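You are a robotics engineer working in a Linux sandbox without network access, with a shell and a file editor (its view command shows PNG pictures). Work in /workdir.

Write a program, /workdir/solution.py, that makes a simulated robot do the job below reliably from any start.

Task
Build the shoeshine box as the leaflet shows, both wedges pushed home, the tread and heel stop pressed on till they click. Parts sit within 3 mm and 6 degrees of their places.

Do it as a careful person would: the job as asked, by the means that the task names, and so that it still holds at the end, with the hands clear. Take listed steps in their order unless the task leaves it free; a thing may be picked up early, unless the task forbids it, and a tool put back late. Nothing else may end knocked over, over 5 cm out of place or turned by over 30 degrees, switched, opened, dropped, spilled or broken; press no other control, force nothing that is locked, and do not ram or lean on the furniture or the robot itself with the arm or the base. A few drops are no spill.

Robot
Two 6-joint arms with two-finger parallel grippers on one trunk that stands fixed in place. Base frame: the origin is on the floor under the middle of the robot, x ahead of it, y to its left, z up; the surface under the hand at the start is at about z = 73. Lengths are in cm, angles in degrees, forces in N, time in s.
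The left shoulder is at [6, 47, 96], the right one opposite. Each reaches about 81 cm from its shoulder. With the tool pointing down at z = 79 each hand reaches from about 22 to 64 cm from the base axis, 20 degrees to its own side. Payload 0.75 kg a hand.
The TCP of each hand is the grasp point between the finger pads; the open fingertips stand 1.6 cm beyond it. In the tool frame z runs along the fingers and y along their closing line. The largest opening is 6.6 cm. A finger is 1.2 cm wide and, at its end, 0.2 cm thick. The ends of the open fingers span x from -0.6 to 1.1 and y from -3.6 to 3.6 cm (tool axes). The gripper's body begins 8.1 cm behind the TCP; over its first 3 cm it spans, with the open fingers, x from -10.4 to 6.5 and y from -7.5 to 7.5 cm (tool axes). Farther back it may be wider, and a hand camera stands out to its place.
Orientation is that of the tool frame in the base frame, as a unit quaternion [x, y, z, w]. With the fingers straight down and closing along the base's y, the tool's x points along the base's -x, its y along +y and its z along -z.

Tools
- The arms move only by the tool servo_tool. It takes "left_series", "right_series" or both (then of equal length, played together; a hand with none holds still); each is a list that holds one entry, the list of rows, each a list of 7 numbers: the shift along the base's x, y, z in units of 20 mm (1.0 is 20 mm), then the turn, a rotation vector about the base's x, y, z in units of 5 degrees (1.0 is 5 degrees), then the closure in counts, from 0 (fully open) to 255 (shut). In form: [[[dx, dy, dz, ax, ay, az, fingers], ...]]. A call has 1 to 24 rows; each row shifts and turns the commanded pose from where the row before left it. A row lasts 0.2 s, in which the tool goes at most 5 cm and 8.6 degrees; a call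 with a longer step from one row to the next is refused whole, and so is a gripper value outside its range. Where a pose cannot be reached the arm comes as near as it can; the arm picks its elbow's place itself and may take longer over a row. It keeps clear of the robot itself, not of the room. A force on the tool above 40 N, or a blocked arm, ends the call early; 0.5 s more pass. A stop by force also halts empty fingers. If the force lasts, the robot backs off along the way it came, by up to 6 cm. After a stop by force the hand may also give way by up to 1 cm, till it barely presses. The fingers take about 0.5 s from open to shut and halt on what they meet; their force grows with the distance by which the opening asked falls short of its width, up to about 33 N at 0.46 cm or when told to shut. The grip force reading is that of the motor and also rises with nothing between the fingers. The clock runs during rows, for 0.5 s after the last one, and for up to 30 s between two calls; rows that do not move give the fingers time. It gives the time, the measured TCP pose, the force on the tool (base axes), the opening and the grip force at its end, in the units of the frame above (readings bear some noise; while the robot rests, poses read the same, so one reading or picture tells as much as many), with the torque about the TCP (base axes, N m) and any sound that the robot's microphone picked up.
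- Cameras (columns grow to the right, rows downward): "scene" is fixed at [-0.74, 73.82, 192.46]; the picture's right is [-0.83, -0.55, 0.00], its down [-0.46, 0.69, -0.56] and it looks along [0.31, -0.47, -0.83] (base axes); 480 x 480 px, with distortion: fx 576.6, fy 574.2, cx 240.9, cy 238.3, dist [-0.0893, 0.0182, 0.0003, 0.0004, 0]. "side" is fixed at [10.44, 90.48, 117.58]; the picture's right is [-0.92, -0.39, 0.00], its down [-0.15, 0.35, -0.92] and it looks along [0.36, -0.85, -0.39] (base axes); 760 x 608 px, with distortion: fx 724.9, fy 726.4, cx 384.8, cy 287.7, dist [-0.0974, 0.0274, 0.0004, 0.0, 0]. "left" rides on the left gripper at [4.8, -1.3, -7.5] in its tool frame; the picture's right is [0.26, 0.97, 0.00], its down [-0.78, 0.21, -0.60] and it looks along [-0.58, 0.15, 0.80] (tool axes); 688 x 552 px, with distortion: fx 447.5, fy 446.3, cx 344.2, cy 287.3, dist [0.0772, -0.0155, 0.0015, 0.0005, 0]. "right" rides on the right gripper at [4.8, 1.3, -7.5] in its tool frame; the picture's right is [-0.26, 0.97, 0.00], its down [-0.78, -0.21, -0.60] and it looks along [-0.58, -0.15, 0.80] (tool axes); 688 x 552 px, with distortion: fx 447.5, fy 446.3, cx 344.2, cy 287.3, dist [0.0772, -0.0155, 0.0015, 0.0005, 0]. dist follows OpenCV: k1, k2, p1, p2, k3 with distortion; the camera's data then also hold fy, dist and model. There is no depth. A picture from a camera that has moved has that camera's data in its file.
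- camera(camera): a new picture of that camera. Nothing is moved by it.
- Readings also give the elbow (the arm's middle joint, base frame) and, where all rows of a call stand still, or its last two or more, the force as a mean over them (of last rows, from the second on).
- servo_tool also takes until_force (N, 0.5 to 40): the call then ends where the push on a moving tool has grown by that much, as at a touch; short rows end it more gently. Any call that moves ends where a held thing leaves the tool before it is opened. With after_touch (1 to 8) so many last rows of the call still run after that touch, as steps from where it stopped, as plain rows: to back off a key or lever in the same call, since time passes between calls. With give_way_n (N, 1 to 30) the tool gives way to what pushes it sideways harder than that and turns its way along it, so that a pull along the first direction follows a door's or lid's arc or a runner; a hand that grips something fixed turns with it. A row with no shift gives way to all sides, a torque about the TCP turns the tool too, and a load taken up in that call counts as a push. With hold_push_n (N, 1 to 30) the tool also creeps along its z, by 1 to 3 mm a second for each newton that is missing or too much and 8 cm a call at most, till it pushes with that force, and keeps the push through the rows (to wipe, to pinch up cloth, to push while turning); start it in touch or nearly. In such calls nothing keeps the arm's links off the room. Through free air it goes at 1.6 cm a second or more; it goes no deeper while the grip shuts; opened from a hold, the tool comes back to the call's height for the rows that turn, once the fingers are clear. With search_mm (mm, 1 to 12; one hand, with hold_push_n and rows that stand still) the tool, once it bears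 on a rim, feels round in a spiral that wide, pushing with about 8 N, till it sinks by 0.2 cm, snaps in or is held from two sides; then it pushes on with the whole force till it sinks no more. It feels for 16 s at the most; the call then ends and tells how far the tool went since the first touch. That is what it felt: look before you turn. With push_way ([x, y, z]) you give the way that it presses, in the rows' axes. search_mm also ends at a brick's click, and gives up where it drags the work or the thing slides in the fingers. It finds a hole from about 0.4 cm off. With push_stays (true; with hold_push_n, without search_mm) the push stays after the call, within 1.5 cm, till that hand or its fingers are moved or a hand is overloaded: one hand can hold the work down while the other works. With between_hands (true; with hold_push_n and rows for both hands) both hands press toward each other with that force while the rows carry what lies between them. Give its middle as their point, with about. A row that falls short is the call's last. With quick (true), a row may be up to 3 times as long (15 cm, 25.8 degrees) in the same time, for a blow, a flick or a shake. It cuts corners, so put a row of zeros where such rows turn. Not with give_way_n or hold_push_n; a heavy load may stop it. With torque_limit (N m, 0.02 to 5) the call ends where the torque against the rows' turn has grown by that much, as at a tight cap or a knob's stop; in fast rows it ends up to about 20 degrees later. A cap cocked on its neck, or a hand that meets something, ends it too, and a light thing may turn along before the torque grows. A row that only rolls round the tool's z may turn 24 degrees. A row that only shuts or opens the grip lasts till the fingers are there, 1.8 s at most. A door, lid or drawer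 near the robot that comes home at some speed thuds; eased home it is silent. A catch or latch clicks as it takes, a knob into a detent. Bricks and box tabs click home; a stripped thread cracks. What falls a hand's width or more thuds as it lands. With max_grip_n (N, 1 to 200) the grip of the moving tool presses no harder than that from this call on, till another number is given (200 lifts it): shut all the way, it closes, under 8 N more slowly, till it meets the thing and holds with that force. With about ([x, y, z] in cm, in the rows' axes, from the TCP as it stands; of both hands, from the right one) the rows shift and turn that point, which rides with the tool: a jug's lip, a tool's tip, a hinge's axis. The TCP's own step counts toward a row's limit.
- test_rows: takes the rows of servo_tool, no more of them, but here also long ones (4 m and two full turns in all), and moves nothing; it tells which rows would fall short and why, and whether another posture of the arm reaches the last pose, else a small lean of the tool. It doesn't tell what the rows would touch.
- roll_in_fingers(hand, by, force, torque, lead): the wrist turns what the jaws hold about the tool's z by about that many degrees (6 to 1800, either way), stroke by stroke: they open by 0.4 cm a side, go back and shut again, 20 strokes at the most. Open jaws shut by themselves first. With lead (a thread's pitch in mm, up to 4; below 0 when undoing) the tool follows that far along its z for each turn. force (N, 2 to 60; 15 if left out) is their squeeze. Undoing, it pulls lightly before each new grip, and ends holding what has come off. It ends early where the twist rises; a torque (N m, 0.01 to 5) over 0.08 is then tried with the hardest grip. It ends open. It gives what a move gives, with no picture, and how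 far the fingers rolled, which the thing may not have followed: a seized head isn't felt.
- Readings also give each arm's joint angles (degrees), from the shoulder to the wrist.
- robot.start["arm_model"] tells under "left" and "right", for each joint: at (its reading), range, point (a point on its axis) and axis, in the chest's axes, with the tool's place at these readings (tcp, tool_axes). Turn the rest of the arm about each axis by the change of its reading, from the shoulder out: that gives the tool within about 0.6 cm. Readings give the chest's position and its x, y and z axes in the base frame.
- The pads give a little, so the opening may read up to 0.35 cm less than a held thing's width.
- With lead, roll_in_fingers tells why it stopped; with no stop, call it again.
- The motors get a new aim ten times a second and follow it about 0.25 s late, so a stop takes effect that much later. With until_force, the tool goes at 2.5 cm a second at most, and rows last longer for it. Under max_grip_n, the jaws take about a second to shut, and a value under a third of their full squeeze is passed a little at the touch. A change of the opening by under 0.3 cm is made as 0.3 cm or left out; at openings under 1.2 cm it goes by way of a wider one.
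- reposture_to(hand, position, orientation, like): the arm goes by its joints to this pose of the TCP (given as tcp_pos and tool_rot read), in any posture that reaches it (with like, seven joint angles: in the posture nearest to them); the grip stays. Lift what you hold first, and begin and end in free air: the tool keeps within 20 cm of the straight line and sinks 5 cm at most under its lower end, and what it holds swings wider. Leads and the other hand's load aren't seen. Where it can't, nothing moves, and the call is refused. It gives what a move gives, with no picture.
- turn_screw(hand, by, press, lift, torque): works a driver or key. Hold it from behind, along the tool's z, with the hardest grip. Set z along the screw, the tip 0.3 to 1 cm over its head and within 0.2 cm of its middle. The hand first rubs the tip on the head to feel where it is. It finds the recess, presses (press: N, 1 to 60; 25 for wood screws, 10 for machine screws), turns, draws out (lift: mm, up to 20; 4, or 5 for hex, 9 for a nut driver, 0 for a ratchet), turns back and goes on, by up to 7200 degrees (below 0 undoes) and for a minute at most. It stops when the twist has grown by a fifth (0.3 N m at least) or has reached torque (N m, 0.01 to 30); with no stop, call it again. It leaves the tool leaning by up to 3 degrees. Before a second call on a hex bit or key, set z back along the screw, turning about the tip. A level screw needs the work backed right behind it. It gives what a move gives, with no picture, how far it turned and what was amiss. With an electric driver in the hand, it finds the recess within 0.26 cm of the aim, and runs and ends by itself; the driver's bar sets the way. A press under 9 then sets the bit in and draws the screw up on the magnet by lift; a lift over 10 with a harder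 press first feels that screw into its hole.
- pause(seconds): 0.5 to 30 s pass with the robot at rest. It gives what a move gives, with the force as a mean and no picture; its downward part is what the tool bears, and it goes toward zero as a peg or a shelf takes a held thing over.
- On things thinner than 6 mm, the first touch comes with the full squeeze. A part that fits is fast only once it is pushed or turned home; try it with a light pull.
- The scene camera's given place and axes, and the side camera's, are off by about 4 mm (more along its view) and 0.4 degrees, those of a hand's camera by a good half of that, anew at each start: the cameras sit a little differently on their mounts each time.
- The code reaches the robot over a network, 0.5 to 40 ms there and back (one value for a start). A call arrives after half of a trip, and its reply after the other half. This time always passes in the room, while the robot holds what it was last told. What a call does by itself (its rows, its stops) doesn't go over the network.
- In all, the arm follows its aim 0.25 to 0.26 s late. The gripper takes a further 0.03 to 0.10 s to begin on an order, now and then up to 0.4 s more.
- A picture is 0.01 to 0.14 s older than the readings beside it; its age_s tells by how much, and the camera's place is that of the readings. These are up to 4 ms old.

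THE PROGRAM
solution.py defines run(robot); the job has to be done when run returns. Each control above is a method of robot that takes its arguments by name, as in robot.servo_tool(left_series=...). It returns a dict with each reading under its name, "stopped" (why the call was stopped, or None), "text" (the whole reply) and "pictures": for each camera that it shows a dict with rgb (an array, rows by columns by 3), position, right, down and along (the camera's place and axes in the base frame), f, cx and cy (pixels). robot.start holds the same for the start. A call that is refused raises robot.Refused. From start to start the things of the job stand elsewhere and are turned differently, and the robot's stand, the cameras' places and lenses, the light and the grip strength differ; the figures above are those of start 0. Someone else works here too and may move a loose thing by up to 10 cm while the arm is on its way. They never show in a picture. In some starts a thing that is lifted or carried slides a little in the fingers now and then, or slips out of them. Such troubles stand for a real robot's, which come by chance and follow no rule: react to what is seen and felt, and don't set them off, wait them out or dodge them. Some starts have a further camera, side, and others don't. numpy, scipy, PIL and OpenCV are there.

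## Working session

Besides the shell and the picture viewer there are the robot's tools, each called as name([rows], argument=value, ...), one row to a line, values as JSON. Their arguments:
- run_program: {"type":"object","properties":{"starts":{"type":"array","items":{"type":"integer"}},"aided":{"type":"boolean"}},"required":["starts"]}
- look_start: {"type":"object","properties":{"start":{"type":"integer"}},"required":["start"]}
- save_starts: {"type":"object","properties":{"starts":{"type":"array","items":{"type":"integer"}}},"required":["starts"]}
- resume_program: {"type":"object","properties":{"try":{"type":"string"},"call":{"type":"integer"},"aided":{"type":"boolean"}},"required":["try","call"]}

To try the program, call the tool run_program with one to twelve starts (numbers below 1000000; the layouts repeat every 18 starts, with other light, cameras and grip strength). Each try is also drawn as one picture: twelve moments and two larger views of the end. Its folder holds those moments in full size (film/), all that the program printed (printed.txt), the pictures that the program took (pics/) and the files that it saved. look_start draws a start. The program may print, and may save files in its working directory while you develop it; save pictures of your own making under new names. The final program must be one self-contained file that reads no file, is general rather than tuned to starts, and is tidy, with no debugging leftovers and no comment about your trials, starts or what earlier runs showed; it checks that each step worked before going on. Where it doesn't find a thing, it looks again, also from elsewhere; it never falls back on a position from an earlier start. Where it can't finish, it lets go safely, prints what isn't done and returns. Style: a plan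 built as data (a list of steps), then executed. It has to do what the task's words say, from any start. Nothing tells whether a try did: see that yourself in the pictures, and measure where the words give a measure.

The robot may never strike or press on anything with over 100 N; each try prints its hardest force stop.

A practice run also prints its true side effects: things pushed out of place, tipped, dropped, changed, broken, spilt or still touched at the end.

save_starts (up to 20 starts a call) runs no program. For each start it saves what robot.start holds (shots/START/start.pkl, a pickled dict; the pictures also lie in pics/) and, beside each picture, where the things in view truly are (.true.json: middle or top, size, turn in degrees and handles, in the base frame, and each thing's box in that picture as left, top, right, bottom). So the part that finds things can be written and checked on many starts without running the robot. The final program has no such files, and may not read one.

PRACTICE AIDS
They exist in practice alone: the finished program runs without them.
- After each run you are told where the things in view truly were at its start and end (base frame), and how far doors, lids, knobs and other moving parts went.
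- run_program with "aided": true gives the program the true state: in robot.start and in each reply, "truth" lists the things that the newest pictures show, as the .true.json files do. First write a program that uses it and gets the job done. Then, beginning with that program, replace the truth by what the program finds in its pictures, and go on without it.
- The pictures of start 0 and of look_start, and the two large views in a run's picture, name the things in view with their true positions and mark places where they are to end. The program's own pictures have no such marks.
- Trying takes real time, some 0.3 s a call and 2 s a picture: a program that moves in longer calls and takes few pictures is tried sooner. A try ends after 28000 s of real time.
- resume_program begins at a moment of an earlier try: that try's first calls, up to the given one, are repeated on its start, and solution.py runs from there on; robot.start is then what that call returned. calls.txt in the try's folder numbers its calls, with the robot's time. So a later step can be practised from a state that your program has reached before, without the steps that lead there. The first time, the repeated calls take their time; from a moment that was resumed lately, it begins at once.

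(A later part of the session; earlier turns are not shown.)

```bash
cd /workdir; cat src/30_motion.py src/15_body.py; cat dev/lab.py
```

```text
# ---------------------------------------------------------------- driving the soft arms

SAG = np.array([(0.05, -0.36, 0.04, 0, -0.05, 0), (0, 1.74, 0.85, 2.3, 1.8, 0)])
FRICTION = np.array([(0.08, 0.07, 0.31, 0.08, 0.12, 0.08), (0, 0.84, 0.14, 0, 0, 0)])
STIFFNESS = np.array([1.25, 6.8, 8.0, 1.05, 2.0, 0.5])
WIDEST = 6.6
ROW_UNITS = np.array([2, 2, 2, 5, 5, 5])


class Arm:
    """What is known of one arm: its readings, the pose it was last told, and what it holds."""

    def __init__(self, side, calibration):
        self.side, self.calibration, self.nominal = side, calibration, Linkage(side)
        self.q = self.opening = self.aim = self.held = self.grasp = self.grip = self.squeezed = None
        self.closure, self.trim, self.adrift, self.tries = 0, np.zeros(6), True, 0

    @property
    def linkage(self):
        return self.calibration[self.side]

    @property
    def tool(self):
        return self.linkage.forward(self.q)

    @property
    def slipped(self):
        return self.opening < max(self.squeezed - 0.7, self.squeezed / 2)

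    @property
    def hold(self):
        """The grasp with which the part is truly held."""
        return replace(self.grip, pose=inverse(self.grasp))

    def solve(self, tool):
        return self.linkage.solve(tool)

    def read(self, reply):
        rotation = Rotation.from_quat(reply[self.side + "_tool_rot"]).as_matrix()
        self.q = self.nominal.solve(frame(rotation, reply[self.side + "_tcp_pos"]))
        joints = np.delete(reply[self.side + "_joint angles"], 2)
        if not np.abs(self.q - joints).max() < 0.3:
            self.q = joints
        self.opening = reply[self.side + "_opening"]
        if self.held:
            self.held.pose = self.tool @ self.grasp

    def aim_for(self, q, way=0.0):
        """The pose to ask for, so that joints that are going this way (-1 to 1 each) come to read q."""
        load = -self.nominal.twists(q, carry(self.nominal.forward(q), -12 * Z))[2]
        lag = SAG[0] + SAG[1] * load - way * (FRICTION[0] + FRICTION[1] * np.abs(load)) + self.trim
        return self.nominal.forward(q - lag)

    def aim_to_push(self, tool, force):
        """The pose to ask for, so that the fingertips push with a force while the tool stands in a pose."""
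        q = self.solve(tool)
        torques = np.degrees(self.linkage.twists(q, carry(tool, TIP * Z))[:3]).T @ force / 100
        return self.aim_for(q + torques / STIFFNESS, np.clip((self.solve(shifted(tool, unit(force))) - q) / 0.4, -1, 1))

    def aims_along(self, path, dwell):
        """Aims for a path of joint angles that make up for sag and friction, and then rest on its end."""
        way, aims = np.zeros(6), []
        for step, q in zip(np.diff(np.vstack([self.q, path]), axis=0), path):
            way = np.clip(way + step / 0.2, -1, 1)
            aims.append(self.aim_for(q, way))
        return aims + aims[-1:] * dwell + [self.aim_for(path[-1])]

    def rows_to(self, aims):
        rows = []
        for aim in aims:
            for pose in between(self.aim, aim, 4.8, 8.3):
                rows.append([*(twist_to(self.aim, pose) / ROW_UNITS).tolist(), self.closure])
                self.aim = pose
        return rows


class Rig:
    """The robot's controls, with the readings kept up to date."""

    def __init__(self, robot):
        self.robot = robot
        self.calibration = {side: Linkage(side) for side in SIDES}
        self.arms = {side: Arm(side, self.calibration) for side in SIDES}
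        self.reply, self.snaps = robot.start, 0
        for arm in self.arms.values():
            arm.read(robot.start)
            arm.aim = arm.aim_for(arm.q)

    def other(self, arm):
        return next(a for a in self.arms.values() if a is not arm)

    def call(self, control, **arguments):
        try:
            self.reply = getattr(self.robot, control)(**arguments)
        except self.robot.Refused as refusal:
            raise Trouble(f"{control} was refused: {refusal}") from refusal
        for arm in self.arms.values():
            arm.read(self.reply)
        self.snaps += str(self.reply.get("heard")).count("snap")
        note("  heard", self.reply["heard"]) if self.reply.get("heard") else None
        return self.reply

    def picture(self, arm):
        picture = self.robot.camera(camera=arm.side)["pictures"][arm.side]
        return View(arm.side, picture, {a.side: (a.q, a.opening) for a in self.arms.values()}, self.calibration)

    def play(self, aims, **options):
        """Sends each arm through its aims. Returns why it was cut short, if it was."""
        series = {arm: arm.rows_to(poses) for arm, poses in aims.items()}
        count = max(map(len, series.values()))
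        for arm, rows in series.items():
            rows += [[0] * 6 + [arm.closure]] * (count - len(rows))
        for first in range(0, count, 24):
            reply = self.call("servo_tool", **{f"{arm.side}_series": [rows[first:first + 24]]
                                               for arm, rows in series.items()}, **options)
            short = reply["stopped"] or next((key for key in reply if "out of reach" in key), None)
            if short:
                for arm in series:
                    arm.aim, arm.adrift = arm.nominal.forward(arm.q), True
                return short
        return None

    def anchor(self, arm):
        """Makes the pose that the arm was last told known exactly."""
        aim = arm.aim_for(arm.q)
        self.call("reposture_to", hand=arm.side, position=aim[:3, 3].tolist(),
                  orientation=Rotation.from_matrix(aim[:3, :3]).as_quat().tolist())
        arm.aim, arm.adrift = aim, False

    def follow(self, arm, path, dwell=0):
        """Goes along a path of joint angles on which nothing should stop the arm."""
        short = self.play({arm: arm.aims_along(path, dwell)})
        if short:
            raise Trouble(f"the {arm.side} arm stopped: {short}")

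    def line(self, arm, goal, step=1.0, start=None):
        """Joint angles along the straight way of the tool to a goal."""
        path = arm.solve(between(arm.tool if start is None else start, goal, step, 3 * step))
        if np.isnan(path).any():
            raise Trouble(f"the {arm.side} arm is too short")
        return path

    def slide(self, arm, goal, step=1.0):
        self.follow(arm, self.line(arm, goal, step), dwell=2)

    def settle(self, arm, goal, point=None, within=(0.1, 0.1, 0.15), step=1.0, tries=5):
        """Slides to a goal in free air, and corrects till a point that rides with the tool is where it should be."""
        local, trim = np.zeros(3) if point is None else carry(inverse(arm.tool), point), arm.trim
        misses = [0]
        for _ in range(tries):
            self.slide(arm, goal, step)
            misses.append(apart(arm.tool, goal)[0])
            if min(misses[-2:]) > 0.85 or self.reply[arm.side + "_wrist_force"][2] > 18:
                arm.trim = trim
                self.slide(arm, arm.tool)
                raise Trouble(f"something is in the way of the {arm.side} hand")
            arm.trim = arm.trim + 0.45 * np.clip(arm.q - arm.solve(goal), -1, 1)
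            if (np.abs(carry(arm.tool, local) - carry(goal, local)) < within).all():
                return

    def grip(self, arm, opening):
        closure = int(np.clip(round(255 * (1 - opening / WIDEST)), 0, 255))
        if closure != arm.closure:
            arm.closure = closure
            self.play({arm: [arm.aim] * 2})


# ---------------------------------------------------------------- the robot's own shape

TIP = 1.7
FINGER_LEVELS = np.array([(TIP, -0.35, 0.8, 0.0, 0.2), (-3.9, -2.35, 2.8, 0.5, 2.7),
                          (-4.6, -2.5, 2.95, 0.6, 2.9), (-7.0, -1.7, 2.1, 1.0, 2.9)])


def finger_points(heights, grown=0.0):
    """Points round one finger's cross sections, with y counted outward from its pad, too close for a board between."""
    rows = [[np.interp(-z, -FINGER_LEVELS[:, 0], column) for column in FINGER_LEVELS.T] for z in heights]
    return np.array([(x, y, z + grown) for z, x0, x1, y0, y1 in rows
                     for y, step in ((y0 - grown / 2, 2.5), (y1 + grown, 0.85))
                     for x in np.linspace(x0 - grown, x1 + grown, max(int((x1 - x0) / step) + 2, 3))])


FINGER_SKIN = finger_points([TIP, 1.1, 0.5, -0.2, -1.0, -1.9, -2.9, -3.9, -4.6, -5.8])
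FINGER_SHADE = np.unique(ConvexHull(finger_points(FINGER_LEVELS[:, 0], 0.2)).equations.round(4), axis=0)
HAND_BALLS = np.array(
    [(x, y, -8.65, 1.2) for x in (-2.0, -0.5, 1.0) for y in np.linspace(-6.4, 6.4, 9)]
    + [(3.6, 1.3, -8.5, 1.1), (5.5, 1.3, -8.0, 1.5), (-0.6, 0, -11.6, 3.0), (-0.3, 0, -15.5, 3.4), (0, 0, -20, 3.8),
       (-4.5, 0, -12.2, 2.0), (-7.6, 0, -12.2, 2.9), (-9.6, 0, -11.2, 2.9)])


def hand_balls(side, opening):
    """Balls (x, y, z, radius) in the tool frame that stand for the fingers and the hand."""
    finger = np.c_[FINGER_SKIN, np.zeros(len(FINGER_SKIN))] + np.multiply.outer(opening, [(0, 0.5, 0, 0)])
    hand = np.broadcast_to(HAND_BALLS * (1, SIDES[side], 1, 1) + (0, 0, 0, 0.3), np.shape(opening) + HAND_BALLS.shape)
    return np.concatenate([finger, finger * (1, -1, 1, 1), hand], -2)


def link_balls(linkage, q):
    """Balls (x, y, z, radius) in the base frame that stand for the upper arm and the forearm."""
    pivots = linkage.chain(q)[1]
    steps = np.linspace(0.15, 1, 6)[:, None]
    spans = [pivots[..., k, None, :] * (1 - steps) + pivots[..., k + 1, None, :] * steps for k in (1, 2)]
    centres = np.concatenate(spans, -2)
    return np.concatenate([centres, np.full(centres.shape[:-1] + (1,), 4.0)], -1)


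class Posture:
    """An arm as it truly stands."""

    def __init__(self, linkage, q, opening):
        self.linkage, self.q, self.opening, self.tool = linkage, q, opening, linkage.forward(q)

    def balls(self):
        hand = HAND_BALLS * (1, self.linkage.sign, 1, 1)
        return np.vstack([np.c_[carry(self.tool, hand[:, :3]), hand[:, 3]], link_balls(self.linkage, self.q)])

    def hides(self, eye, points, own):
        hidden = np.zeros(len(points), bool)
        back = inverse(self.tool)
        for s in (1, -1):
            start, ends = (carry(back, p) * (1, s, 1) - Y * self.opening / 2 for p in (eye, points))
            here, there = (p @ FINGER_SHADE[:, :3].T + FINGER_SHADE[:, 3] for p in (start, ends))
            outer = here > 0
            with np.errstate(divide="ignore", invalid="ignore"):
                enter = np.where(there[:, outer] < 0, here[outer] / (here - there)[:, outer], 2).max(1)
                leave = np.where(there[:, ~outer] > 0, here[~outer] / (here - there)[:, ~outer], 1).min(1)
            hidden |= enter < leave
        if not own:
            balls, rays = self.balls(), points - eye
            length = np.linalg.norm(rays, axis=1, keepdims=True)
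            along = rays / length @ (balls[:, :3] - eye).T
            off = ((balls[:, :3] - eye) ** 2).sum(1) - along ** 2
            hidden |= ((off < (balls[:, 3] + 0.4) ** 2) & (along > 0) & (along < length)).any(1)
        return hidden
import os; os.environ['OMP_NUM_THREADS']=os.environ['OPENBLAS_NUM_THREADS']='1'
import glob, pickle, time, sys
_src=''.join(open(f).read() for f in sorted(glob.glob('/workdir/src/*.py')))
open('/tmp/_all.py','w').write(_src); exec(compile(_src,'/tmp/_all.py','exec'))
np.set_printoptions(precision=2,suppress=True,linewidth=170); cv2.setNumThreads(1)
def readlog(path):
    out=[]
    with open(path,'rb') as f:
        while True:
            try: out.append(pickle.load(f))
            except (EOFError,pickle.UnpicklingError): return out
def srun(s): return f"{'007' if s<9 else '008'}_start{s}"
def readq(r,h):
    q=Linkage(h).solve(frame(Rotation.from_quat(r[h+'_tool_rot']).as_matrix(),r[h+'_tcp_pos']))
    return np.array(r[h+'_joint angles'])[[0,1,3,4,5,6]] if np.isnan(q).any() else q
ZERO={h:Linkage(h) for h in SIDES}
def load(run,cal=ZERO):
    L=readlog(f'/workdir/runs/{run}/log.pkl'); V=[]; last=L[0][2]; truth={}
    for n,kw,r in L:
        if 'left_tcp_pos' in r: last=r
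        for t in r.get('truth',[]): truth.setdefault((t['name'],tuple(np.round(np.array(t['centre'])/1.0))),t)
        for c,p in r['pictures'].items():
            if c in SIDES and n!='start':
                p=dict(p,rgb=cv2.imdecode(p['rgb'],1)[...,::-1].copy()); V.append(View(c,p,{h:(readq(last,h),last[h+'_opening']) for h in SIDES},cal))
    return V,list(truth.values())
NAMES={'box floor':FLOOR,'red side board':SIDE,'divider':DIVIDER,'end board':END,'bridge board':BRIDGE,'red wedge':WEDGE,'pillar':PILLAR,'footrest':FOOTREST,'brass heel stop':HEEL,'rubber tread':TREAD,'board stand':RACK,'fittings board':TRAY}
def true_things(truth):
    out=[]
    for t in truth:
        k=NAMES.get(t['name'])
        if k is None: continue
        R=turn(Z,t['yaw'])@(turn(X,t['tilt']) if k is HEEL else np.eye(3)); p=np.array(t['centre'])-R@k.middle
        if k in(RACK,TRAY): p=np.r_[t['centre'][:2],73]
        th=Thing(k,frame(R,p)); th.truth=t; out.append(th)
    return out
def overlay(v,things,scale=1,others=None,gamma=1):
    im=cv2.resize((255*(v.rgb[...,::-1]/255)**gamma).astype(np.uint8),None,fx=scale,fy=scale,interpolation=cv2.INTER_CUBIC)
    for t in things:
        P=outline(v,t,others or things,2000)[0]
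        for u in v.project(P)[0]: cv2.circle(im,tuple(int(round(a)) for a in (u+.5)*scale-.5),0 if scale<2 else 1,(0,255,0) if t.kind.colour!='grey' else (255,0,255),-1)
    return im
def sheet(ims,cols,scale=1,path='/tmp/a.png'):
    H=max(i.shape[0] for i in ims); W=max(i.shape[1] for i in ims)
    ims=[cv2.copyMakeBorder(i,0,H-i.shape[0],0,W-i.shape[1],0) for i in ims]
    if scale!=1: ims=[cv2.resize(i,None,fx=scale,fy=scale,interpolation=cv2.INTER_AREA if scale<1 else cv2.INTER_CUBIC) for i in ims]
    while len(ims)%cols: ims.append(ims[0]*0)
    cv2.imwrite(path,np.vstack([np.hstack(ims[k:k+cols]) for k in range(0,len(ims),cols)]))
exec(open('/workdir/dev/logw.py').read()); exec(open('/workdir/dev/hooks.py').read())
def runviews(run,cal,first=0):
    """call number -> View"""
    L=readlog(f'/workdir/runs/{run}/log.pkl'); V={}; last=L[0][2]
    for i,(n,kw,r) in enumerate(L):
        if 'left_tcp_pos' in r: last=r
        for c,p in r['pictures'].items():
            if c in SIDES and n!='start':
                p=dict(p,rgb=cv2.imdecode(p['rgb'],1)[...,::-1].copy()); V[i+first]=View(c,p,{h:(readq(last,h),last[h+'_opening']) for h in SIDES},cal)
    return V
def fingers(v,im,scale=1):
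    for h,a in v.arms.items():
        for s in (1,-1):
            P=carry(a.tool,(finger_points(np.linspace(1.6,-3.9,12))+Y*a.opening/2)*(1,s,1)); u,ok=v.project(P)
            for p in u[ok]: cv2.circle(im,tuple(int(round(b)) for b in (p+.5)*scale-.5),1,(0,255,255),-1)
    return im
def crop(v,im,point,r,scale=1):
    u=((v.project(np.array([point]))[0][0]+.5)*scale).astype(int); r=int(r*scale); im=cv2.copyMakeBorder(im,2*r+900,2*r+900,2*r+900,2*r+900,0); u+=2*r+900
    return im[u[1]-r:u[1]+r,u[0]-r:u[0]+r]
def survey_of(s,which=1):
    c0,c1,pairs,poses=pickle.load(open(f'/tmp/cal{s}.pkl','rb')); cal=linkages((c0,c1)[which]); V,truth=load(srun(s),cal); T=true_things(truth)
    for t,(k,p) in zip(T,poses): t.pose=p
    return V,T,cal,pairs
def aims_of(L):
    """call number -> {side: commanded pose}, where it is known"""
    aim={h:None for h in SIDES}; out={}
    for i,(n,kw,r) in enumerate(L):
        if n=='reposture_to': aim[kw['hand']]=frame(Rotation.from_quat(kw['orientation']).as_matrix(),kw['position'])
        if n=='servo_tool':
            for h in SIDES:
                if h+'_series' in kw and aim[h] is not None:
                    for row in kw[h+'_series'][0]: aim[h]=nudged(aim[h],np.array(row[:6])*ROW_UNITS)
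                    if r['stopped'] or any('out of reach' in k for k in r): aim[h]=None
            out[i]=dict(aim)
    return out
def ck(run,call):
    ns=sorted(int(os.path.basename(f)[2:-4]) for f in glob.glob(f'/workdir/runs/{run}/ck*.pkl')); n=max(k for k in ns if k<=call)
    return restore(f'/workdir/runs/{run}/ck{n}.pkl')[0]
_LOGS={}
def logof(run):
    if run not in _LOGS: _LOGS[run]=readlog(f'/workdir/runs/{run}/log.pkl')
    return _LOGS[run]
def views(run,cal,a,b,first=0):
    L=logof(run); V={}; last=L[0][2]
    for i,(n,kw,r) in enumerate(L):
        if 'left_tcp_pos' in r: last=r
        if a<=i+first<=b and n=='camera':
            for c,p in r['pictures'].items():
                p=dict(p,rgb=cv2.imdecode(p['rgb'],1)[...,::-1].copy()); V[i+first]=View(c,p,{h:(readq(last,h),last[h+'_opening']) for h in SIDES},cal)
    return V
def track(run,name,a,b,first=0,side=None,tol=0.25):
    old=[]
    for i,(n,kw,r) in enumerate(logof(run)):
        if a<=i+first<=b and n=='camera':
            for t in r.get('truth',[]):
                key=np.r_[t['centre'],t['yaw']/8,t['tilt']/8]
                if name in t['name'] and not any(np.abs(key-o).max()<tol for o in old[-8:]):
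                    old.append(key); print(i+first,t['name'],t['centre'],t['yaw'],t['tilt'])
def label(im,s):
    im=im.copy(); cv2.putText(im,str(s),(5,28),0,1.0,(0,0,255),2); return im
def rectify(v,pose,xs,zs,y,s=60,g=0.75):
    x=np.arange(*xs,1/s); z=np.arange(zs[1],zs[0],-1/s)
    G=np.stack(np.broadcast_arrays(x[None],y,z[:,None]),-1)
    im=sample(v.rgb,v.project(carry(pose,G.reshape(-1,3)))[0].reshape(len(z),len(x),2))[...,::-1]
    return (255*(im/255)**g).astype(np.uint8).copy()
def planview(shop,extra=(),s=7,height=0.5):
    """top view: x up the picture's rows (far = top), y to the left"""
    xs,ys=np.arange(80,14,-1/s),np.arange(65,-65,-1/s); G=np.stack(np.broadcast_arrays(xs[:,None],ys[None],TABLE+height),-1)
    su=shop.scene.surroundings; im=np.full(G.shape,255,np.uint8)
    im[table_plan([],su.top)(G)<0]=(200,200,200); im[su.distance(G)<1]=(120,120,255)
    px=lambda P:np.c_[(65-P[:,1])*s,(80-P[:,0])*s].astype(np.int32)
    for t in [*shop.scene.things,*extra]:
        cv2.polylines(im,[cv2.convexHull(px(t.skin))],True,(0,150,0) if t in extra else (0,0,0),1); cv2.putText(im,t.kind.name[:4],tuple(px(t.middle[None])[0].tolist()),0,0.35,(255,0,0))
    return im
```

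```bash
cd /workdir; cat src/50_workshop.py; bash dev/cut.sh 032_start126 1010 1130 | head -80
```

```text
# ---------------------------------------------------------------- hands and eyes together

SURVEY = np.array([
    (-25, 5, 95, 10, 110, -30), (25, -15, 120, -45, 65, -105), (45, 0, 115, -60, 65, -110), (60, 5, 100, -45, 45, -110),
    (45, 10, 85, -25, 65, -130), (55, 30, 55, -30, 75, -125), (10, 5, 90, 10, 110, 0), (55, 35, 50, 20, 105, 50),
    (35, 30, 50, 30, 90, 100), (0, -30, 125, 35, 80, 75), (0, 0, 100, 40, 65, 70)], float)
LIFT, STANDOFF, ABOVE_ALL, REACH_UP_THERE = 4.5, 9.0, 107.0, 46.0
FLAT_KINDS = (FLOOR, BRIDGE, TRAY, FOOTREST)
SMALL_KINDS = (TREAD, PILLAR, WEDGE, HEEL)
PART_KINDS = (BRIDGE, FOOTREST, SIDE, DIVIDER, END, *SMALL_KINDS)
SQUASH = {TREAD: 1.5, PILLAR: 0.75}


class Workshop:
    """The robot with what it knows of the table, and its basic skills."""

    def __init__(self, robot):
        self.rig, self.scene = Rig(robot), Scene()
        self.arms = list(self.rig.arms.values())
        self.lens, self.table, self.site, self.reserved, self.rack_drawn = {}, None, None, [], False

    @property
    def chance(self):
        return np.random.default_rng(int(self.rig.reply["clock"]))

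    @property
    def box(self):
        return [thing for thing in self.scene.things if thing.seat is not None]

    def built(self, *kinds):
        return [thing for thing in self.box if thing.kind in kinds]

    def loose(self, *kinds):
        return [thing for thing in self.scene.of(*(kinds or PART_KINDS)) if thing.seat is None]

    def needed(self, kind):
        if not self.loose(kind):
            raise Trouble(f"the {kind.name} is not found")
        return self.loose(kind)

    def go(self, arm, goal, dwell=0, elbow_room=1.5):
        """Goes to joint angles if there is a free way, and says whether there was one."""
        other = self.rig.other(arm)
        free = np.isfinite(goal).all() and ball_gap(bulk(arm, goal), bulk(other, other.q)) > elbow_room
        path = route(self.scene, arm, goal, other) if free else None
        if path is not None:
            self.rig.follow(arm, path, dwell)
            if arm.adrift:
                self.rig.anchor(arm)
        return path is not None

    def move(self, arm, goal, elbow_room):
        """Goes to joint angles, after sending the other arm away if that is near or in the way, and free to go."""
        other = self.rig.other(arm)
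        free = not (other.held and other.held.seat is not None)
        if self.go(arm, goal, 1, elbow_room if free else 1.0):
            return
        if not (free and self.go(other, PARK) and self.go(arm, goal, 1)):
            raise Trouble(f"the {arm.side} arm finds no way")

    @contextmanager
    def shunning(self, tool):
        """Marks a tool pose as one to avoid, if trouble comes of it."""
        try:
            yield
        except Trouble:
            if not any(arm.held and arm.slipped for arm in self.arms):
                self.scene.shunned.append(tool)
            raise

    def travel(self, arm, tool, elbow_room=7.0):
        with self.shunning(tool):
            self.move(arm, arm.solve(tool), elbow_room)

    def park(self, arm):
        if np.abs(arm.q - PARK).max() > 8:
            self.move(arm, PARK, 1.0)

    def picture(self, arm):
        self.lens[arm.side] = self.rig.picture(arm)
        return self.lens[arm.side]

    def first_survey(self):
        """Looks over the table from high up, calibrates the arms on what is seen, and finds the kit."""
        rig, views = self.rig, []
        for arm in self.arms:
            outward = (arm.tool[:3, 3] - arm.linkage.shoulder) * (1, 1, 0)
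            inward = -unit(outward) * max(np.linalg.norm(outward) - REACH_UP_THERE, 0)
            rig.slide(arm, shifted(arm.tool, inward + (ABOVE_ALL - arm.tool[2, 3]) * Z), 2)
            rig.follow(arm, stepped(arm, [arm.q, PARK]))
            rig.anchor(arm)
        for arm in self.arms:
            for q in SURVEY:
                rig.follow(arm, stepped(arm, [arm.q, q]), dwell=2)
                views.append(self.picture(arm))
            rig.follow(arm, stepped(arm, [arm.q, PARK]))
        self.understand(views)

    def understand(self, views):
        calibration, pairs = self.rig.calibration, matched_spots(views)
        calibration.update(calibrate_by_texture(views, pairs))
        for view in views:
            view.calibrate(calibration)
        self.table, known = Table(views), []
        for body in [stocked_rack(), *(lying_ways(kind)[0] for kind in FLAT_KINDS)]:
            for thing, level in zip(find(views, self.table, [body], known) or [], body):
                known.append(Thing(thing.kind, at(*thing.pose[:2, 3], level.pose[2, 3], heading(thing.pose))))
        if len(known) < 8:
            raise Trouble("the kit is not found")
        for width in (12, 6):
            groups = [Group([thing], lying(0.25, 1.0, 0.02, 0.05)) for thing in known if thing.kind.colour]
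            fit(views, groups, known, width, width / 12, calibration, most=80)
            for view in views:
                view.calibrate(calibration)
        self.scene.things = known
        self.table.find_rim(views, known)
        self.find_missing(views)
        self.scene.surroundings = Surroundings(views, pairs, self.scene.things, self.table)

    def find_missing(self, views):
        for kind in dict.fromkeys(FLAT_KINDS + PART_KINDS):
            for _ in range(kind.count - len(self.scene.of(kind))):
                found = find(views, self.table, lying_ways(kind), self.scene.things, kind in PART_KINDS)
                self.scene.things += found or []

    def find_again(self, views, thing, trusted=True):
        """Finds a loose thing in the views and says whether it did. A small one that is not trusted lies elsewhere."""
        kind = thing.kind
        hint, wrong = ([thing], []) if trusted or kind not in SMALL_KINDS else (None, [thing])
        found = find(views, self.table, lying_ways(kind), self.scene.but(thing), kind in PART_KINDS, hint, wrong)
        if found:
            thing.pose = min(found[0].pose @ kind.twins, key=lambda pose: apart(pose, thing.pose)[1])
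        return bool(found)

    def find_box(self, views):
        """Finds the box as a whole. Parts that are no longer in it count as loose again."""
        box = self.box
        found = find(views, self.table, [box], self.scene.but(*box), hint=box)
        for thing, there in zip(box, found or ()):
            thing.pose = there.pose
        groups = [Group([thing], lying(0.08, 0.5, 0.06, 0.4)) for thing in box]
        fit([copy.copy(view) for view in views], groups, self.scene.things, 6, 0.7, most=80)
        note("   stock", [(g.things[0].kind.name, round(float(g.support), 2), int(g.seen)) for g in groups])
        for thing, group in zip(box, groups):
            if thing.kind is not FLOOR and group.support < 0.35 and group.seen > 60:
                thing.seat, thing.home = None, False
        if len(self.box) == 1 and np.greater(apart(self.box[0].pose, self.site), (2, 6)).any():
            self.box[0].seat = None

    def take_stock(self, missing):
        """Looks over the whole table again with the hands that are free, and finds anew whatever has moved."""
        views, dropped = [], []
        for arm in self.arms:
            if arm.held and arm.slipped:
                part, arm.held = arm.held, None
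                if part.seat is None:
                    part.pose = at(*part.middle[:2], 0, heading(part.pose)) @ part.kind.resting(np.eye(3))
                    dropped.append(part)
        for arm in self.arms:
            arm.trim = np.zeros(6)
            self.park(arm)
        for arm in self.arms:
            if not arm.held:
                self.rig.grip(arm, WIDEST)
                views += [self.picture(arm) for q in self.chance.normal(SURVEY, 2.5) if self.go(arm, q, 2)]
                self.park(arm)
        if self.box:
            self.find_box(views)
        resting = self.scene.but(*self.box, *self.scene.of(RACK), *(arm.held for arm in self.arms))
        for thing in sorted(resting, key=lambda thing: (thing is missing or thing in dropped, -thing.kind.reach)):
            if thing in dropped or in_plain_view(views, thing, self.scene.things):
                self.find_again(views, thing, thing is not missing)
        self.find_missing(views)

    def look(self, arm, targets, point, count, views=(), distances=(18, 24, 30), spared=()):
        """Adds pictures from those places that tell most about the targets near a point.

        Room is spared for postures that the other arm is about to take.
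        """
        other, views = self.rig.other(arm), list(views)
        if not count:
            return views
        obstacle = np.vstack([bulk(other, q) for q in (other.q, *spared) if np.isfinite(q).all()])
        postures, costs = vantages(self.scene, arm, obstacle, point, distances)
        some = self.chance.permutation(len(costs))[:45]
        postures, costs = postures[some], costs[some]

        def told(view):
            return np.array([telling(view, thing, self.scene.things, point) for thing in targets])

        gains = np.array([told(self.lens[arm.side].imagined(
            {arm.side: (q, WIDEST), other.side: (other.q, other.opening)}, self.rig.calibration)) for q in postures])
        known, wanted = np.eye(6) * 25 + sum(map(told, views)), len(views) + count
        for _ in range(min(len(costs), count + 4)):
            doubts = np.trace(np.linalg.inv(known + gains), axis1=-1, axis2=-2)
            best = np.argmin(np.log(doubts).mean(1) + 0.12 * costs)
            costs[best] = np.inf
            if self.go(arm, postures[best], 2):
                self.rig.grip(arm, WIDEST)
                views.append(self.picture(arm))
                known = known + gains[best]
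            if len(views) == wanted:
                break
        return views

    def inspect(self, thing, slack=1.5):
        """Looks closely at a loose thing, which may be off by the slack, and learns exactly how it lies.

        If it is not there, the hand looks from farther off, and then closely again where it is.
        """
        for _ in range(3):
            arm = min((a for a in self.arms if not a.held),
                      key=lambda a: np.linalg.norm(a.linkage.shoulder - thing.middle))
            self.park(self.rig.other(arm))
            before, wide = thing.middle, slack > 2
            distances = np.array([18, 24, 30]) + wide * (6 + 0.6 * thing.kind.reach)
            views = self.look(arm, [thing], before, 4 if slack > 9 else 3, distances=distances)
            if len(views) > 1 and self.find_again(views, thing):
                if np.linalg.norm(thing.middle - before) < min(slack, 4):
                    return
                slack = 1.5
            elif slack > 9:
                break
            else:
                slack = 10
        raise Trouble(f"the {thing.kind.name} is not where it was", thing)

    def measure(self, views, groups, width=12):
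        """Fits the groups to the views. What is held is taken to ride with its hand from view to view."""
        for view in views:
            view.calibrate(self.rig.calibration)
            view.drift = {arm.held: view.arms[arm.side].tool @ inverse(arm.tool) for arm in self.arms if arm.held}
        note() if not (before := [group.things[0].pose for group in groups]) else None
        fit(views, groups, self.scene.things, width)
        for arm in self.arms:
            if arm.held:
                arm.grasp = inverse(arm.tool) @ arm.held.pose
        note("  fit", len(views), *["| %s %d %d %.2f %s" % (g.things[0].kind.name, len(g.things), g.seen, g.support, twist_to(p, g.things[0].pose)) for g, p in zip(groups, before)])

    def in_hand(self, arm, shift=0.2, swing=2.5):
        """How a held part may sit otherwise than thought: least along the jaws, and swung most about them."""
        short = np.clip(5 / arm.held.kind.reach, 0.7, 1.6)
        return Group([arm.held], spread(arm.tool, (shift, 0.05, shift), short * swing * np.array([0.5, 1, 0.5])),
                     carry(arm.tool, PAD))

    def has_moved(self, views, group, wide):
        """If the views bear out badly how a group stands, searches a wide spread for a clearly better pose."""
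        things, before = group.things, [thing.pose for thing in group.things]
        best = least = (max(group.support + 0.15, 0.6 if len(views) > 1 else 0.75), frame())
        for motion in scan(views, replace(group, spread=wide), self.scene.things) if group.support < 0.65 else ():
            for thing, pose in zip(things, before):
                thing.pose = motion @ pose
            trial = replace(group)
            fit([copy.copy(view) for view in views], [trial], self.scene.things)
            best = max(best, (trial.support, things[0].pose @ inverse(before[0])), key=lambda pair: pair[0])
        for thing, pose in zip(things, before):
            thing.pose = best[1] @ pose
        note("  SLID", things[0].kind.name, group.support, best[0], twist_to(before[0], things[0].pose)) if best is not least else None
        return best is not least

    def has_slid(self, arm, views, support):
        """Says whether a held part has slid or swung in the fingers, and learns how it sits then."""
        far = min(0.4 * arm.held.kind.reach, 2)
        slid = self.has_moved(views, replace(self.in_hand(arm, 0.1, 1.2), support=support),
                              spread(arm.tool, (far, 0.04, far), (1, 20, 1)))
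        arm.grasp = inverse(arm.tool) @ arm.held.pose
        return slid

    def reach_for(self, arm, thing, grasp):
        """Closes the fingers on a thing, after a last look from just above it."""
        above = backed(thing.pose @ grasp.pose, rise=grasp.rise)
        if not self.scene.room(arm, arm.solve(above), arm.opening, self.scene.things) > 0.5:
            self.rig.grip(arm, grasp.opening)
        self.travel(arm, above)
        self.close_on(arm, thing, grasp)

    def close_on(self, arm, thing, grasp):
        rig, before = self.rig, thing.pose
        group = Group([thing], lying(0.08, 3 / thing.kind.reach, 0.06, 2 / thing.kind.reach))
        self.measure([self.picture(arm)], [group])
        if group.support < 0.3 and group.seen > 15:
            thing.pose = before
            raise Trouble(f"the {thing.kind.name} is not where it was")
        rig.grip(arm, grasp.opening)
        goal = thing.pose @ grasp.pose
        with self.shunning(goal):
            rig.settle(arm, backed(goal, 2.8, grasp.rise), within=(0.12, 0.12, 0.3))
            rig.settle(arm, backed(goal, 0.5, grasp.rise), within=(0.12, 0.12, 0.2), step=0.7, tries=3)
            rig.settle(arm, goal, within=(0.15, 0.15, 0.1), step=0.4, tries=2)
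            note("  at grasp", twist_to(goal, arm.tool))
            rig.grip(arm, 0)
            note("  closed", arm.opening, grasp.width, twist_to(goal, arm.tool))
            arm.grip, arm.squeezed = grasp, arm.opening
            if not -SQUASH.get(thing.kind, 0.45) < arm.opening - grasp.width < 0.25:
                self.let_go(arm)
                raise Trouble(f"the fingers missed the {thing.kind.name}")
        miss = inverse(arm.tool) @ goal
        squared = frame(spin(spin_of(miss[:3, :3]) * Y), miss[:3, 3] * (1, 0, 1))
        arm.held, arm.grasp, arm.tries = thing, squared @ inverse(grasp.pose), 0

    def take(self, arm, thing, grasp):
        self.reach_for(arm, thing, grasp)
        self.rig.slide(arm, shifted(arm.tool, 1.0 * Z), 0.35)
        self.rig.slide(arm, shifted(arm.tool, (LIFT - 1) * Z), 0.8)
        self.check_grip(arm)

    def hand_over(self, giver, pose, grasp):
        """Holds a part out in a pose, and has the other hand take it with a grasp."""
        rig, part, taker, straight = self.rig, giver.held, self.rig.other(giver), replace(grasp, rise=0.0)
        self.travel(giver, pose @ inverse(giver.grasp))
        self.check_grip(giver)
        views = self.look(taker, [part], carry(part.pose, grasp.pose[:3, 3]), 3, [self.picture(giver)])
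        held = self.in_hand(giver)
        self.measure(views, [held])
        if self.has_slid(giver, views, held.support):
            self.measure(views, [self.in_hand(giver, 0.1, 1.2)])
        goal = part.pose @ grasp.pose
        with self.shunning(goal):
            if not self.go(taker, taker.solve(backed(goal, STANDOFF, 0)), 1, 0.5):
                raise Trouble(f"the {taker.side} arm finds no way")
        rig.slide(taker, backed(goal, rise=0), 0.8)
        self.close_on(taker, part, straight)
        giver.held, taker.grip = None, grasp
        rig.grip(giver, giver.grip.opening)
        rig.slide(giver, backed(giver.tool, STANDOFF, 0), 0.8)
        self.park(giver)

    def check_grip(self, arm):
        if arm.slipped:
            raise Trouble(f"the {arm.held.kind.name} slipped out of the {arm.side} hand")

    def let_go(self, arm):
        arm.held = None
        self.rig.grip(arm, arm.grip.opening)
        self.rig.slide(arm, backed(arm.tool, rise=arm.grip.rise), 0.8)

    def set_down(self, arm, pose):
        part = arm.held
        self.travel(arm, shifted(pose, 3 * Z) @ inverse(arm.grasp))
        self.check_grip(arm)
        views, held = [self.picture(arm)], self.in_hand(arm, 0.1, 2)
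        self.measure(views, [held])
        self.has_slid(arm, views, held.support)
        goal = pose @ inverse(arm.grasp)
        with self.shunning(goal):
            self.rig.settle(arm, shifted(goal, 0.6 * Z), within=(0.2, 0.2, 0.15))
            self.rig.slide(arm, shifted(goal, -0.05 * Z), 0.25)
        part.pose = pose
        self.let_go(arm)
1015 fit 4 | side board 11 1884 0.81 [-0. 0.01 -0.02 -0.02 0. 0.03] | pillar 1 296 0.66 [-0. 0. -0.05 -0.19 0.08 0.01]
1015 fit 4 | pillar 1 313 0.68 [0.01 -0.01 0. 0.08 -0.15 -0.01]
1015 MISFIT pillar [-0.01 -0.05 0.03] [-0.13 0.04 0.12] 0.66
1015 ==== checkpoint put in the footrest clock 2306.0 cpu 311
1024 hint footrest 0.78 [0.09 0.01 -0.05]
1024 direct inf stop inf False
1024 move aside heel stop [29.89 -18.07 73.59]
1030 hint heel stop 0.77 [0.03 0.05 0. ]
1030 found heel stop [0.84 0.72] [29.92 -18.03 73.59] [-0. 1. -0.05]
1030 direct inf stop 7.14 [27.32 -3.71 73.64]
1030 grasp right heel stop 1.91 4.0 [0.01 -0.05 -1. ] [0. 0. -1.] [64.98 42.51 86.98 -3.43 48.9 131.18]
1032 fit 1 | heel stop 1 87 0.66 [-0.02 -0.02 -0.02 -0.1 -0.01 -0.13]
1037 at grasp [-0.03 -0.03 0.07 -0.2 0.21 -0.09]
1038 closed 3.91 4.0 [-0.01 -0.02 0.08 -0.1 -0.03 -0.09]
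1043 fit 1 | heel stop 1 73 0.71 [-0.03 0.04 -0.2 -3.47 -1.3 0.31]
1056 hint heel stop 0.81 [-0.02 0.27 -0.11]
1056 direct inf stop inf False
1056 rake footrest right [1. 0.02 0. ] [3. 0.07 0. ]
put in the footrest: the right arm stopped: right hand out of reach, approached as far as the arm can
1061 ==== checkpoint put in the footrest clock 2426.6 cpu 337
1115 hint side board 0.82 [-0.02 0.04 -0.03]
1115 stock [('side board', 0.89, 577), ('side board', 0.88, 421), ('divider', 0.95, 302), ('divider', 0.94, 313), ('end board', 0.87, 273), ('end board', 0.86, 399), ('fl
1115 hint fittings board 0.9 [-0.01 0. 0.05]
1115 hint footrest 0.88 [-0.09 -0.01 0.03]
1115 hint tread 0.97 [0.01 -0.01 -0.03]
1115 hint heel stop 0.83 [-0.09 -0.03 0.09]
1115 ==== checkpoint put in the footrest clock 2534.2 cpu 344
1122 hint footrest 0.76 [0.1 -0.03 -0.09]
1122 direct inf stop inf False
1122 rake footrest right [1. 0.02 0. ] [3. 0.06 0. ]
put in the footrest: the right arm stopped: right hand out of reach, approached as far as the arm can
1126 ==== checkpoint put in the footrest clock 2564.7 cpu 348
```

```bash
cd /workdir; cat > /tmp/t1.py <<'E'
exec(open('/workdir/dev/lab.py').read())
run='032_start126'
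L=logof(run); A=aims_of(L)
shop=ck(run,1115)
for i in list(range(1056,1062))+list(range(1122,1127))+list(range(1318,1326)):
    n,kw,r=L[i]
    if 'right_tcp_pos' in r:
        print(i,n,{k:(len(v[0]) if k.endswith('series') else v) for k,v in kw.items()},r['right_tcp_pos'],readq(r,'right'),r['stopped'],[(k,v) for k,v in r.items() if 'reach' in k], r['right_wrist_force'], r['right_opening'])
        if any('reach' in k for k in r): print(r['text'][:900])
arm=shop.rig.arms['right']
for i in (1061,1126):
    q=readq(L[i][2],'right'); print(crowding(arm,q,0.0), gap_to_base(arm,placed(arm.nominal.forward(q),hand_balls('right',0.0))), arm.nominal.forward(q))
    hand=placed(arm.nominal.forward(q),hand_balls('right',0.0))
    print(STAND.distance(hand[:,:3]).min(), (STAND.distance(hand[:,:3])-hand[:,3]).min())
print(STAND.pose, STAND.kind.half, STAND.kind.middle)
print([ (t.kind.name,t.middle,heading(t.pose)) for t in shop.scene.things if t.seat is None])
cv2.imwrite('/tmp/a.png',planview(shop))
E
timeout 200 python /tmp/t1.py; grep -n "STAND" src/10_parts.py
```

```text
1057 servo_tool {'right_series': 2} [18.72, -1.63, 89.12] [ 79.64  20.04  97.93 -16.61  49.74 131.32] None [] [0.9, 6.0, 1.3] 0.0
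1058 servo_tool {'right_series': 13} [22.38, -22.63, 79.21] [ 54.35  27.77 111.98   2.77  68.   127.85] None [] [0.9, 0.4, -0.1] 0.0
1059 servo_tool {'right_series': 6} [21.74, -23.14, 76.6] [ 54.65  31.   113.56   3.1   63.53 127.5 ] None [] [-1.5, -2.2, 1.3] 0.0
1060 servo_tool {'right_series': 7} [21.56, -23.22, 74.99] [ 54.77  33.24 113.88   3.32  60.75 127.18] None [] [2.9, 5.0, -0.6] 0.0
1061 servo_tool {'right_series': 4} [21.49, -23.31, 74.87] [ 54.77  33.24 114.23   3.35  60.27 127.23] None [('right hand out of reach, approached as far as the arm can', "row 1 (row 1: the arm would meet the robot's body; short by 0.3 cm and 0.0 degrees)")] [2.2, 4.0, 2.3] 0.0
clock: 2426.6
left_tcp_pos: [30.19, 49.39, 108.85]
left_tool_rot: [-0.043, 0.998, 0.0, 0.046]
left_wrist_force: [-0.5, -0.1, -0.5]
left_torque: [0.04, -0.01, 0.01]
left_opening: 6.59
left_finger_force: 0.0
left_joint angles: [-5.9, -25.1, 0.0, 109.3, 0.3, 90.7, -1.0]
left_elbow: [-1.3, 46.21, 125.7]
right_tcp_pos: [21.49, -23.31, 74.87]
right_tool_rot: [0.59, 0.771, -0.24, -0.017]
right_wrist_force: [2.2, 4.0, 2.3]
right_torque: [-0.27, 0.17, 0.12]
right_opening: 0.0
right_finger_force: 22.0
right_joint angles: [54.7, 33.2, 0.0, 114.2, 3.4, 60.3, 127.1]
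right_elbow: [18.41, -29.5, 117.79]
right hand out of reach, approached as far as the arm can: row 1 (row 1: the arm would meet the robot's body; short by 0.3 cm and 0.0 degrees)
right joints allow a turn about the tool's z of: [0.0, -110.0]
chest position: [0.01, 0.0, 95.99]
chest axes: [[1.0, 0.0, 0.0], [0.0, 1.0, 0.0], [0.0, 0.0, 1.0]]
1123 servo_tool {'right_series': 2} [29.04, -21.75, 79.91] [37.8  44.66 87.47 17.02 94.31 88.55] None [] [2.9, 1.7, -2.9] 0.0
1124 servo_tool {'right_series': 11} [22.35, -22.67, 78.89] [ 54.2   28.47 111.77   3.01  67.98 127.78] None [] [3.3, 4.5, -1.3] 0.0
1125 servo_tool {'right_series': 6} [21.91, -23.08, 76.31] [ 54.45  31.62 113.16   3.09  63.32 127.63] None [] [0.8, 0.1, 0.8] 0.0
1126 servo_tool {'right_series': 7} [21.42, -23.28, 75.09] [ 54.92  33.14 113.95   3.32  61.11 127.51] None [('right hand out of reach, approached as far as the arm can', "row 4 (row 4: the arm would meet the robot's body; short by 0.5 cm and 0.0 degrees)")] [2.8, 2.3, 4.0] 0.0
clock: 2564.7
left_tcp_pos: [30.02, 49.5, 108.6]
left_tool_rot: [-0.047, 0.998, 0.0, 0.046]
left_wrist_force: [-0.8, -0.1, 0.3]
left_torque: [-0.01, -0.04, -0.04]
left_opening: 6.59
left_finger_force: 0.1
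left_joint angles: [-6.2, -25.5, 0.0, 110.0, 0.3, 90.3, -0.9]
left_elbow: [-1.51, 46.21, 125.61]
right_tcp_pos: [21.42, -23.28, 75.09]
right_tool_rot: [0.59, 0.77, -0.244, -0.016]
right_wrist_force: [2.8, 2.3, 4.0]
right_torque: [-0.26, 0.08, 0.12]
right_opening: 0.0
right_finger_force: 22.1
right_joint angles: [54.9, 33.1, 0.0, 114.0, 3.4, 61.0, 127.4]
right_elbow: [18.28, -29.51, 117.93]
right hand out of reach, approached as far as the arm can: row 4 (row 4: the arm would meet the robot's body; short by 0.5 cm and 0.0 degrees)
right joints allow a turn about the tool's z of: [0.0, -110.0]
chest position: [0.01, 0.0, 95.99]
chest axes: [[1.0, 0.0, 0.0], [0.0, 1.0, 0.0], [0.0, 0.0, 1.0
1319 servo_tool {'right_series': 2} [24.45, -27.58, 82.0] [ 35.27   9.71 132.03  19.99  49.66  13.77] None [] [1.4, 1.4, -1.8] 0.0
1320 servo_tool {'right_series': 14} [24.33, -23.53, 81.53] [ 53.36   8.58 132.35  -3.31  37.67  -9.04] None [] [5.1, 5.6, -2.0] 0.0
1321 servo_tool {'right_series': 6} [24.22, -23.27, 78.94] [ 53.72  13.25 132.99  -3.47  32.18  -8.93] None [] [1.5, 2.0, 1.2] 0.0
1322 servo_tool {'right_series': 4} [24.18, -23.45, 78.87] [ 53.57  13.18 133.37  -3.49  31.88  -8.99] None [] [-1.8, -2.1, -2.0] 0.0
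1323 servo_tool {'right_series': 7} [24.02, -23.53, 76.9] [ 53.43  16.79 133.83  -2.98  27.98  -9.46] None [] [-3.3, -3.1, 0.4] 0.0
1324 servo_tool {'right_series': 4} [24.02, -23.42, 76.98] [ 53.73  16.73 133.65  -3.51  28.21  -8.86] None [] [1.6, 2.9, -1.7] 0.0
1325 servo_tool {'right_series': 21} [24.04, -23.48, 76.52] [ 53.67  17.63 133.64  -3.73  27.47  -8.79] None [('right hand out of reach, approached as far as the arm can', "row 4 (row 4: the arm would meet the robot's body; short by 0.3 cm and 0.0 degrees)")] [-1.9, -2.9, 4.5] 0.0
clock: 3012.8
left_tcp_pos: [29.93, 49.51, 108.5]
left_tool_rot: [-0.048, 0.998, 0.0, 0.045]
left_wrist_force: [-0.5, -0.6, -0.4]
left_torque: [0.01, -0.01, 0.05]
left_opening: 6.59
left_finger_force: 0.1
left_joint angles: [-6.3, -25.6, 0.0, 110.3, 0.4, 90.2, -0.9]
left_elbow: [-1.61, 46.2, 125.62]
right_tcp_pos: [24.04, -23.48, 76.52]
right_tool_rot: [-0.543, 0.84, -0.01, 0.016]
right_wrist_force: [-1.9, -2.9, 4.5]
right_torque: [-0.23, 0.19, -0.1]
right_opening: 0.0
right_finger_force: 21.7
right_joint angles: [53.7, 17.6, 0.0, 133.6, -3.7, 27.6, -8.9]
right_elbow: [14.71, -35.1, 122.81]
right hand out of reach, approached as far as the arm can: row 4 (row 4: the arm would meet the robot's body; short by 0.3 cm and 0.0 degrees)
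right joints allow a turn about the tool's z of: [140.0, -20.0]
chest position: [0.01, 0.0, 95.99]
chest axes: [[1.0, 0.0, 0.0], [0.0, 1.0, 0.0], [0.0, 0.0, 1.
0.0 17.166452851974338 [[ -0.3    0.9   -0.31  21.49]
 [  0.92   0.19  -0.35 -23.31]
 [ -0.26  -0.39  -0.88  74.87]
 [  0.     0.     0.     1.  ]]
1.2000000476837158 -0.04210199614165333
0.0 17.250284157093716 [[ -0.3    0.9   -0.31  21.42]
 [  0.92   0.19  -0.36 -23.28]
 [ -0.26  -0.39  -0.88  75.09]
 [  0.     0.     0.     1.  ]]
1.2000000476837158 0.1623902262586594
[[1. 0. 0. 0.]
 [0. 1. 0. 0.]
 [0. 0. 1. 0.]
 [0. 0. 0. 1.]] [ 7.  60.   2.5] [11.2  0.  80.8]
[('rack', array([41.55, 36.1 , 74.6 ]), np.float64(-90.60766114029808)), ('fittings board', array([ 43.49, -27.58,  74.26]), np.float64(-87.02709128543151)), ('footrest', array([ 23.77, -24.58,  73.58]), np.float64(-88.91192280975078)), ('tread', array([54.39, 22.2 , 73.77]), np.float64(-0.307260803787582)), ('heel stop', array([27.31, -3.73, 73.62]), np.float64(21.118565718689915))]
```

```bash
cd /workdir; sed -n 1,75p src/10_parts.py; grep -n "STAND" src/*.py | head -20; grep -l "robot's body" runs/0[23]*/out.txt | wc -l; grep -c "out of reach" runs/0[23]*/out.txt | grep -v ":0"
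```

```text
# ---------------------------------------------------------------- the kit

UPRIGHT = frame(turn(X, 90))
GRAIN, HALO = 0.1, 4.0


class Prism:
    """Outlines (the first with the solid inside, the others holes) drawn out along z, with an optional round edge."""

    def __init__(self, loops, low, high, pose=frame(), radius=0.0, spacing=0.35, sharp=(True, True)):
        loops = [np.asarray(loop, float) for loop in loops]
        turning = [cv2.contourArea(loop.astype(np.float32), True) > 0 for loop in loops]
        self.loops = [loop if (k == 0) == turning[k] else loop[::-1] for k, loop in enumerate(loops)]
        self.low, self.high, self.pose, self.radius, self.spacing, self.sharp = low, high, pose, radius, spacing, sharp
        self.starts = np.vstack(self.loops)
        self.ends = np.vstack([np.roll(loop, -1, 0) for loop in self.loops])
        self.box = np.array([np.r_[loops[0].min(0), low], np.r_[loops[0].max(0), high]])
        self.corner = self.box[0, :2] - HALO
        solid = np.zeros(((np.ptp(self.box, axis=0)[1::-1] + 2 * HALO) / GRAIN).astype(int), np.uint8)
        corners = [np.round((loop - self.corner) / GRAIN * 16).astype(np.int32) for loop in loops]
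        cv2.fillPoly(solid, corners, 1, shift=4)
        outside, inside = (cv2.distanceTransform(m, cv2.DIST_L2, 5) for m in (1 - solid, solid))
        self.field = (outside - np.maximum(inside - 1, 0)) * GRAIN

    def edges(self):
        """Rows of point, direction, the two faces' normals, length, radius, and whether the edge is sharp."""
        rows = []

        def add(start, end, first, second, sharp):
            length = np.linalg.norm(end - start)
            count = max(1, round(length / self.spacing))
            rows.extend(np.r_[start + (end - start) * (k + 0.5) / count, unit(end - start), first, second,
                              length / count, self.radius, sharp and not self.radius] for k in range(count))

        for loop in self.loops:
            steps = np.roll(loop, -1, 0) - loop
            normals = unit(np.c_[steps[:, 1], -steps[:, 0], np.zeros(len(loop))])
            for point, step, normal, before in zip(loop, steps, normals, np.roll(normals, 1, 0)):
                add(np.r_[point, self.high], np.r_[point + step, self.high], normal, Z, self.sharp[1])
                add(np.r_[point, self.low], np.r_[point + step, self.low], normal, -Z, self.sharp[0])
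                add(np.r_[point, self.low], np.r_[point, self.high], normal, before, normal @ before < 0.8)
        rows = np.array(rows)
        rows[:, :12] = (rows[:, :12].reshape(-1, 3) @ self.pose[:3, :3].T).reshape(-1, 12)
        rows[:, :3] += self.pose[:3, 3]
        return rows

    def distance(self, points):
        """Signed distance of points given in the frame of the part."""
        p = carry(inverse(self.pose), points)
        cell = np.round((p[:, :2] - self.corner) / GRAIN).astype(int)
        kept = np.clip(cell, 0, np.array(self.field.shape[::-1]) - 1)
        flat = self.field[kept[:, 1], kept[:, 0]] + np.abs(cell - kept).max(1) * GRAIN
        tall = np.maximum(self.low - p[:, 2], p[:, 2] - self.high)
        outside = np.hypot(np.maximum(flat, 0), np.maximum(tall, 0))
        return outside + np.minimum(np.maximum(flat, tall), 0) - self.radius

    def hides(self, eye, points):
        """Which of the points the prism hides from the eye, all in the frame of the part."""
        back = inverse(self.pose)
        eye = carry(back, eye)
        rays = carry(back, points) - eye + 1e-9
        walls = np.sort((self.box[None] - eye) / rays[:, None], 1)
        enter, leave = np.maximum(walls[:, 0].max(1), 0), np.minimum(walls[:, 1].min(1), 1)
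        hidden = enter < leave
        ray = rays[hidden, :2]
        a, b = self.starts - eye[:2], self.ends - eye[:2]
        side_a, side_b = (ray[:, :1] * c[:, 1] - ray[:, 1:] * c[:, 0] for c in (a, b))
        crossing = (side_a > 0) != (side_b > 0)
        where = (a[:, 0] * b[:, 1] - a[:, 1] * b[:, 0]) / np.where(crossing, side_b - side_a, 1)
        before = (crossing & (where < enter[hidden, None] + 1e-9)).sum(1)
        within = (crossing & (where < leave[hidden, None])).sum(1) - before
        hidden[hidden] = (before % 2 == 1) | (within > 0)
        return hidden
src/20_vision.py:6:STAND = Thing(PLATFORM, frame())
src/20_vision.py:62:        for thing in [STAND, *things]:
src/20_vision.py:77:        hidden = STAND.kind.prisms[0].hides(self.eye, points)
src/40_planning.py:129:    slab = STAND.distance(fingers.reshape(-1, 3)).reshape(fingers.shape[:-1]).min(-1)
src/40_planning.py:150:        for thing in [STAND, *things]:
src/50_workshop.py:9:LIFT, STANDOFF, ABOVE_ALL, REACH_UP_THERE = 4.5, 9.0, 107.0, 46.0
src/50_workshop.py:321:            if not self.go(taker, taker.solve(backed(goal, STANDOFF, 0)), 1, 0.5):
src/50_workshop.py:327:        rig.slide(giver, backed(giver.tool, STANDOFF, 0), 0.8)
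src/55_making_room.py:82:        q = arm.solve(np.array([backed(tool, far, 0) for far in (0, 4.5, STANDOFF)]))
src/55_making_room.py:335:    if shop.rack_drawn or part not in riders or STAND.distance(part.skin).min() > 3.5:
0
runs/021_start32/out.txt:8
runs/024_start36/out.txt:2
runs/024_start42/out.txt:2
runs/028_start86/out.txt:2
runs/032_start126/out.txt:10
```

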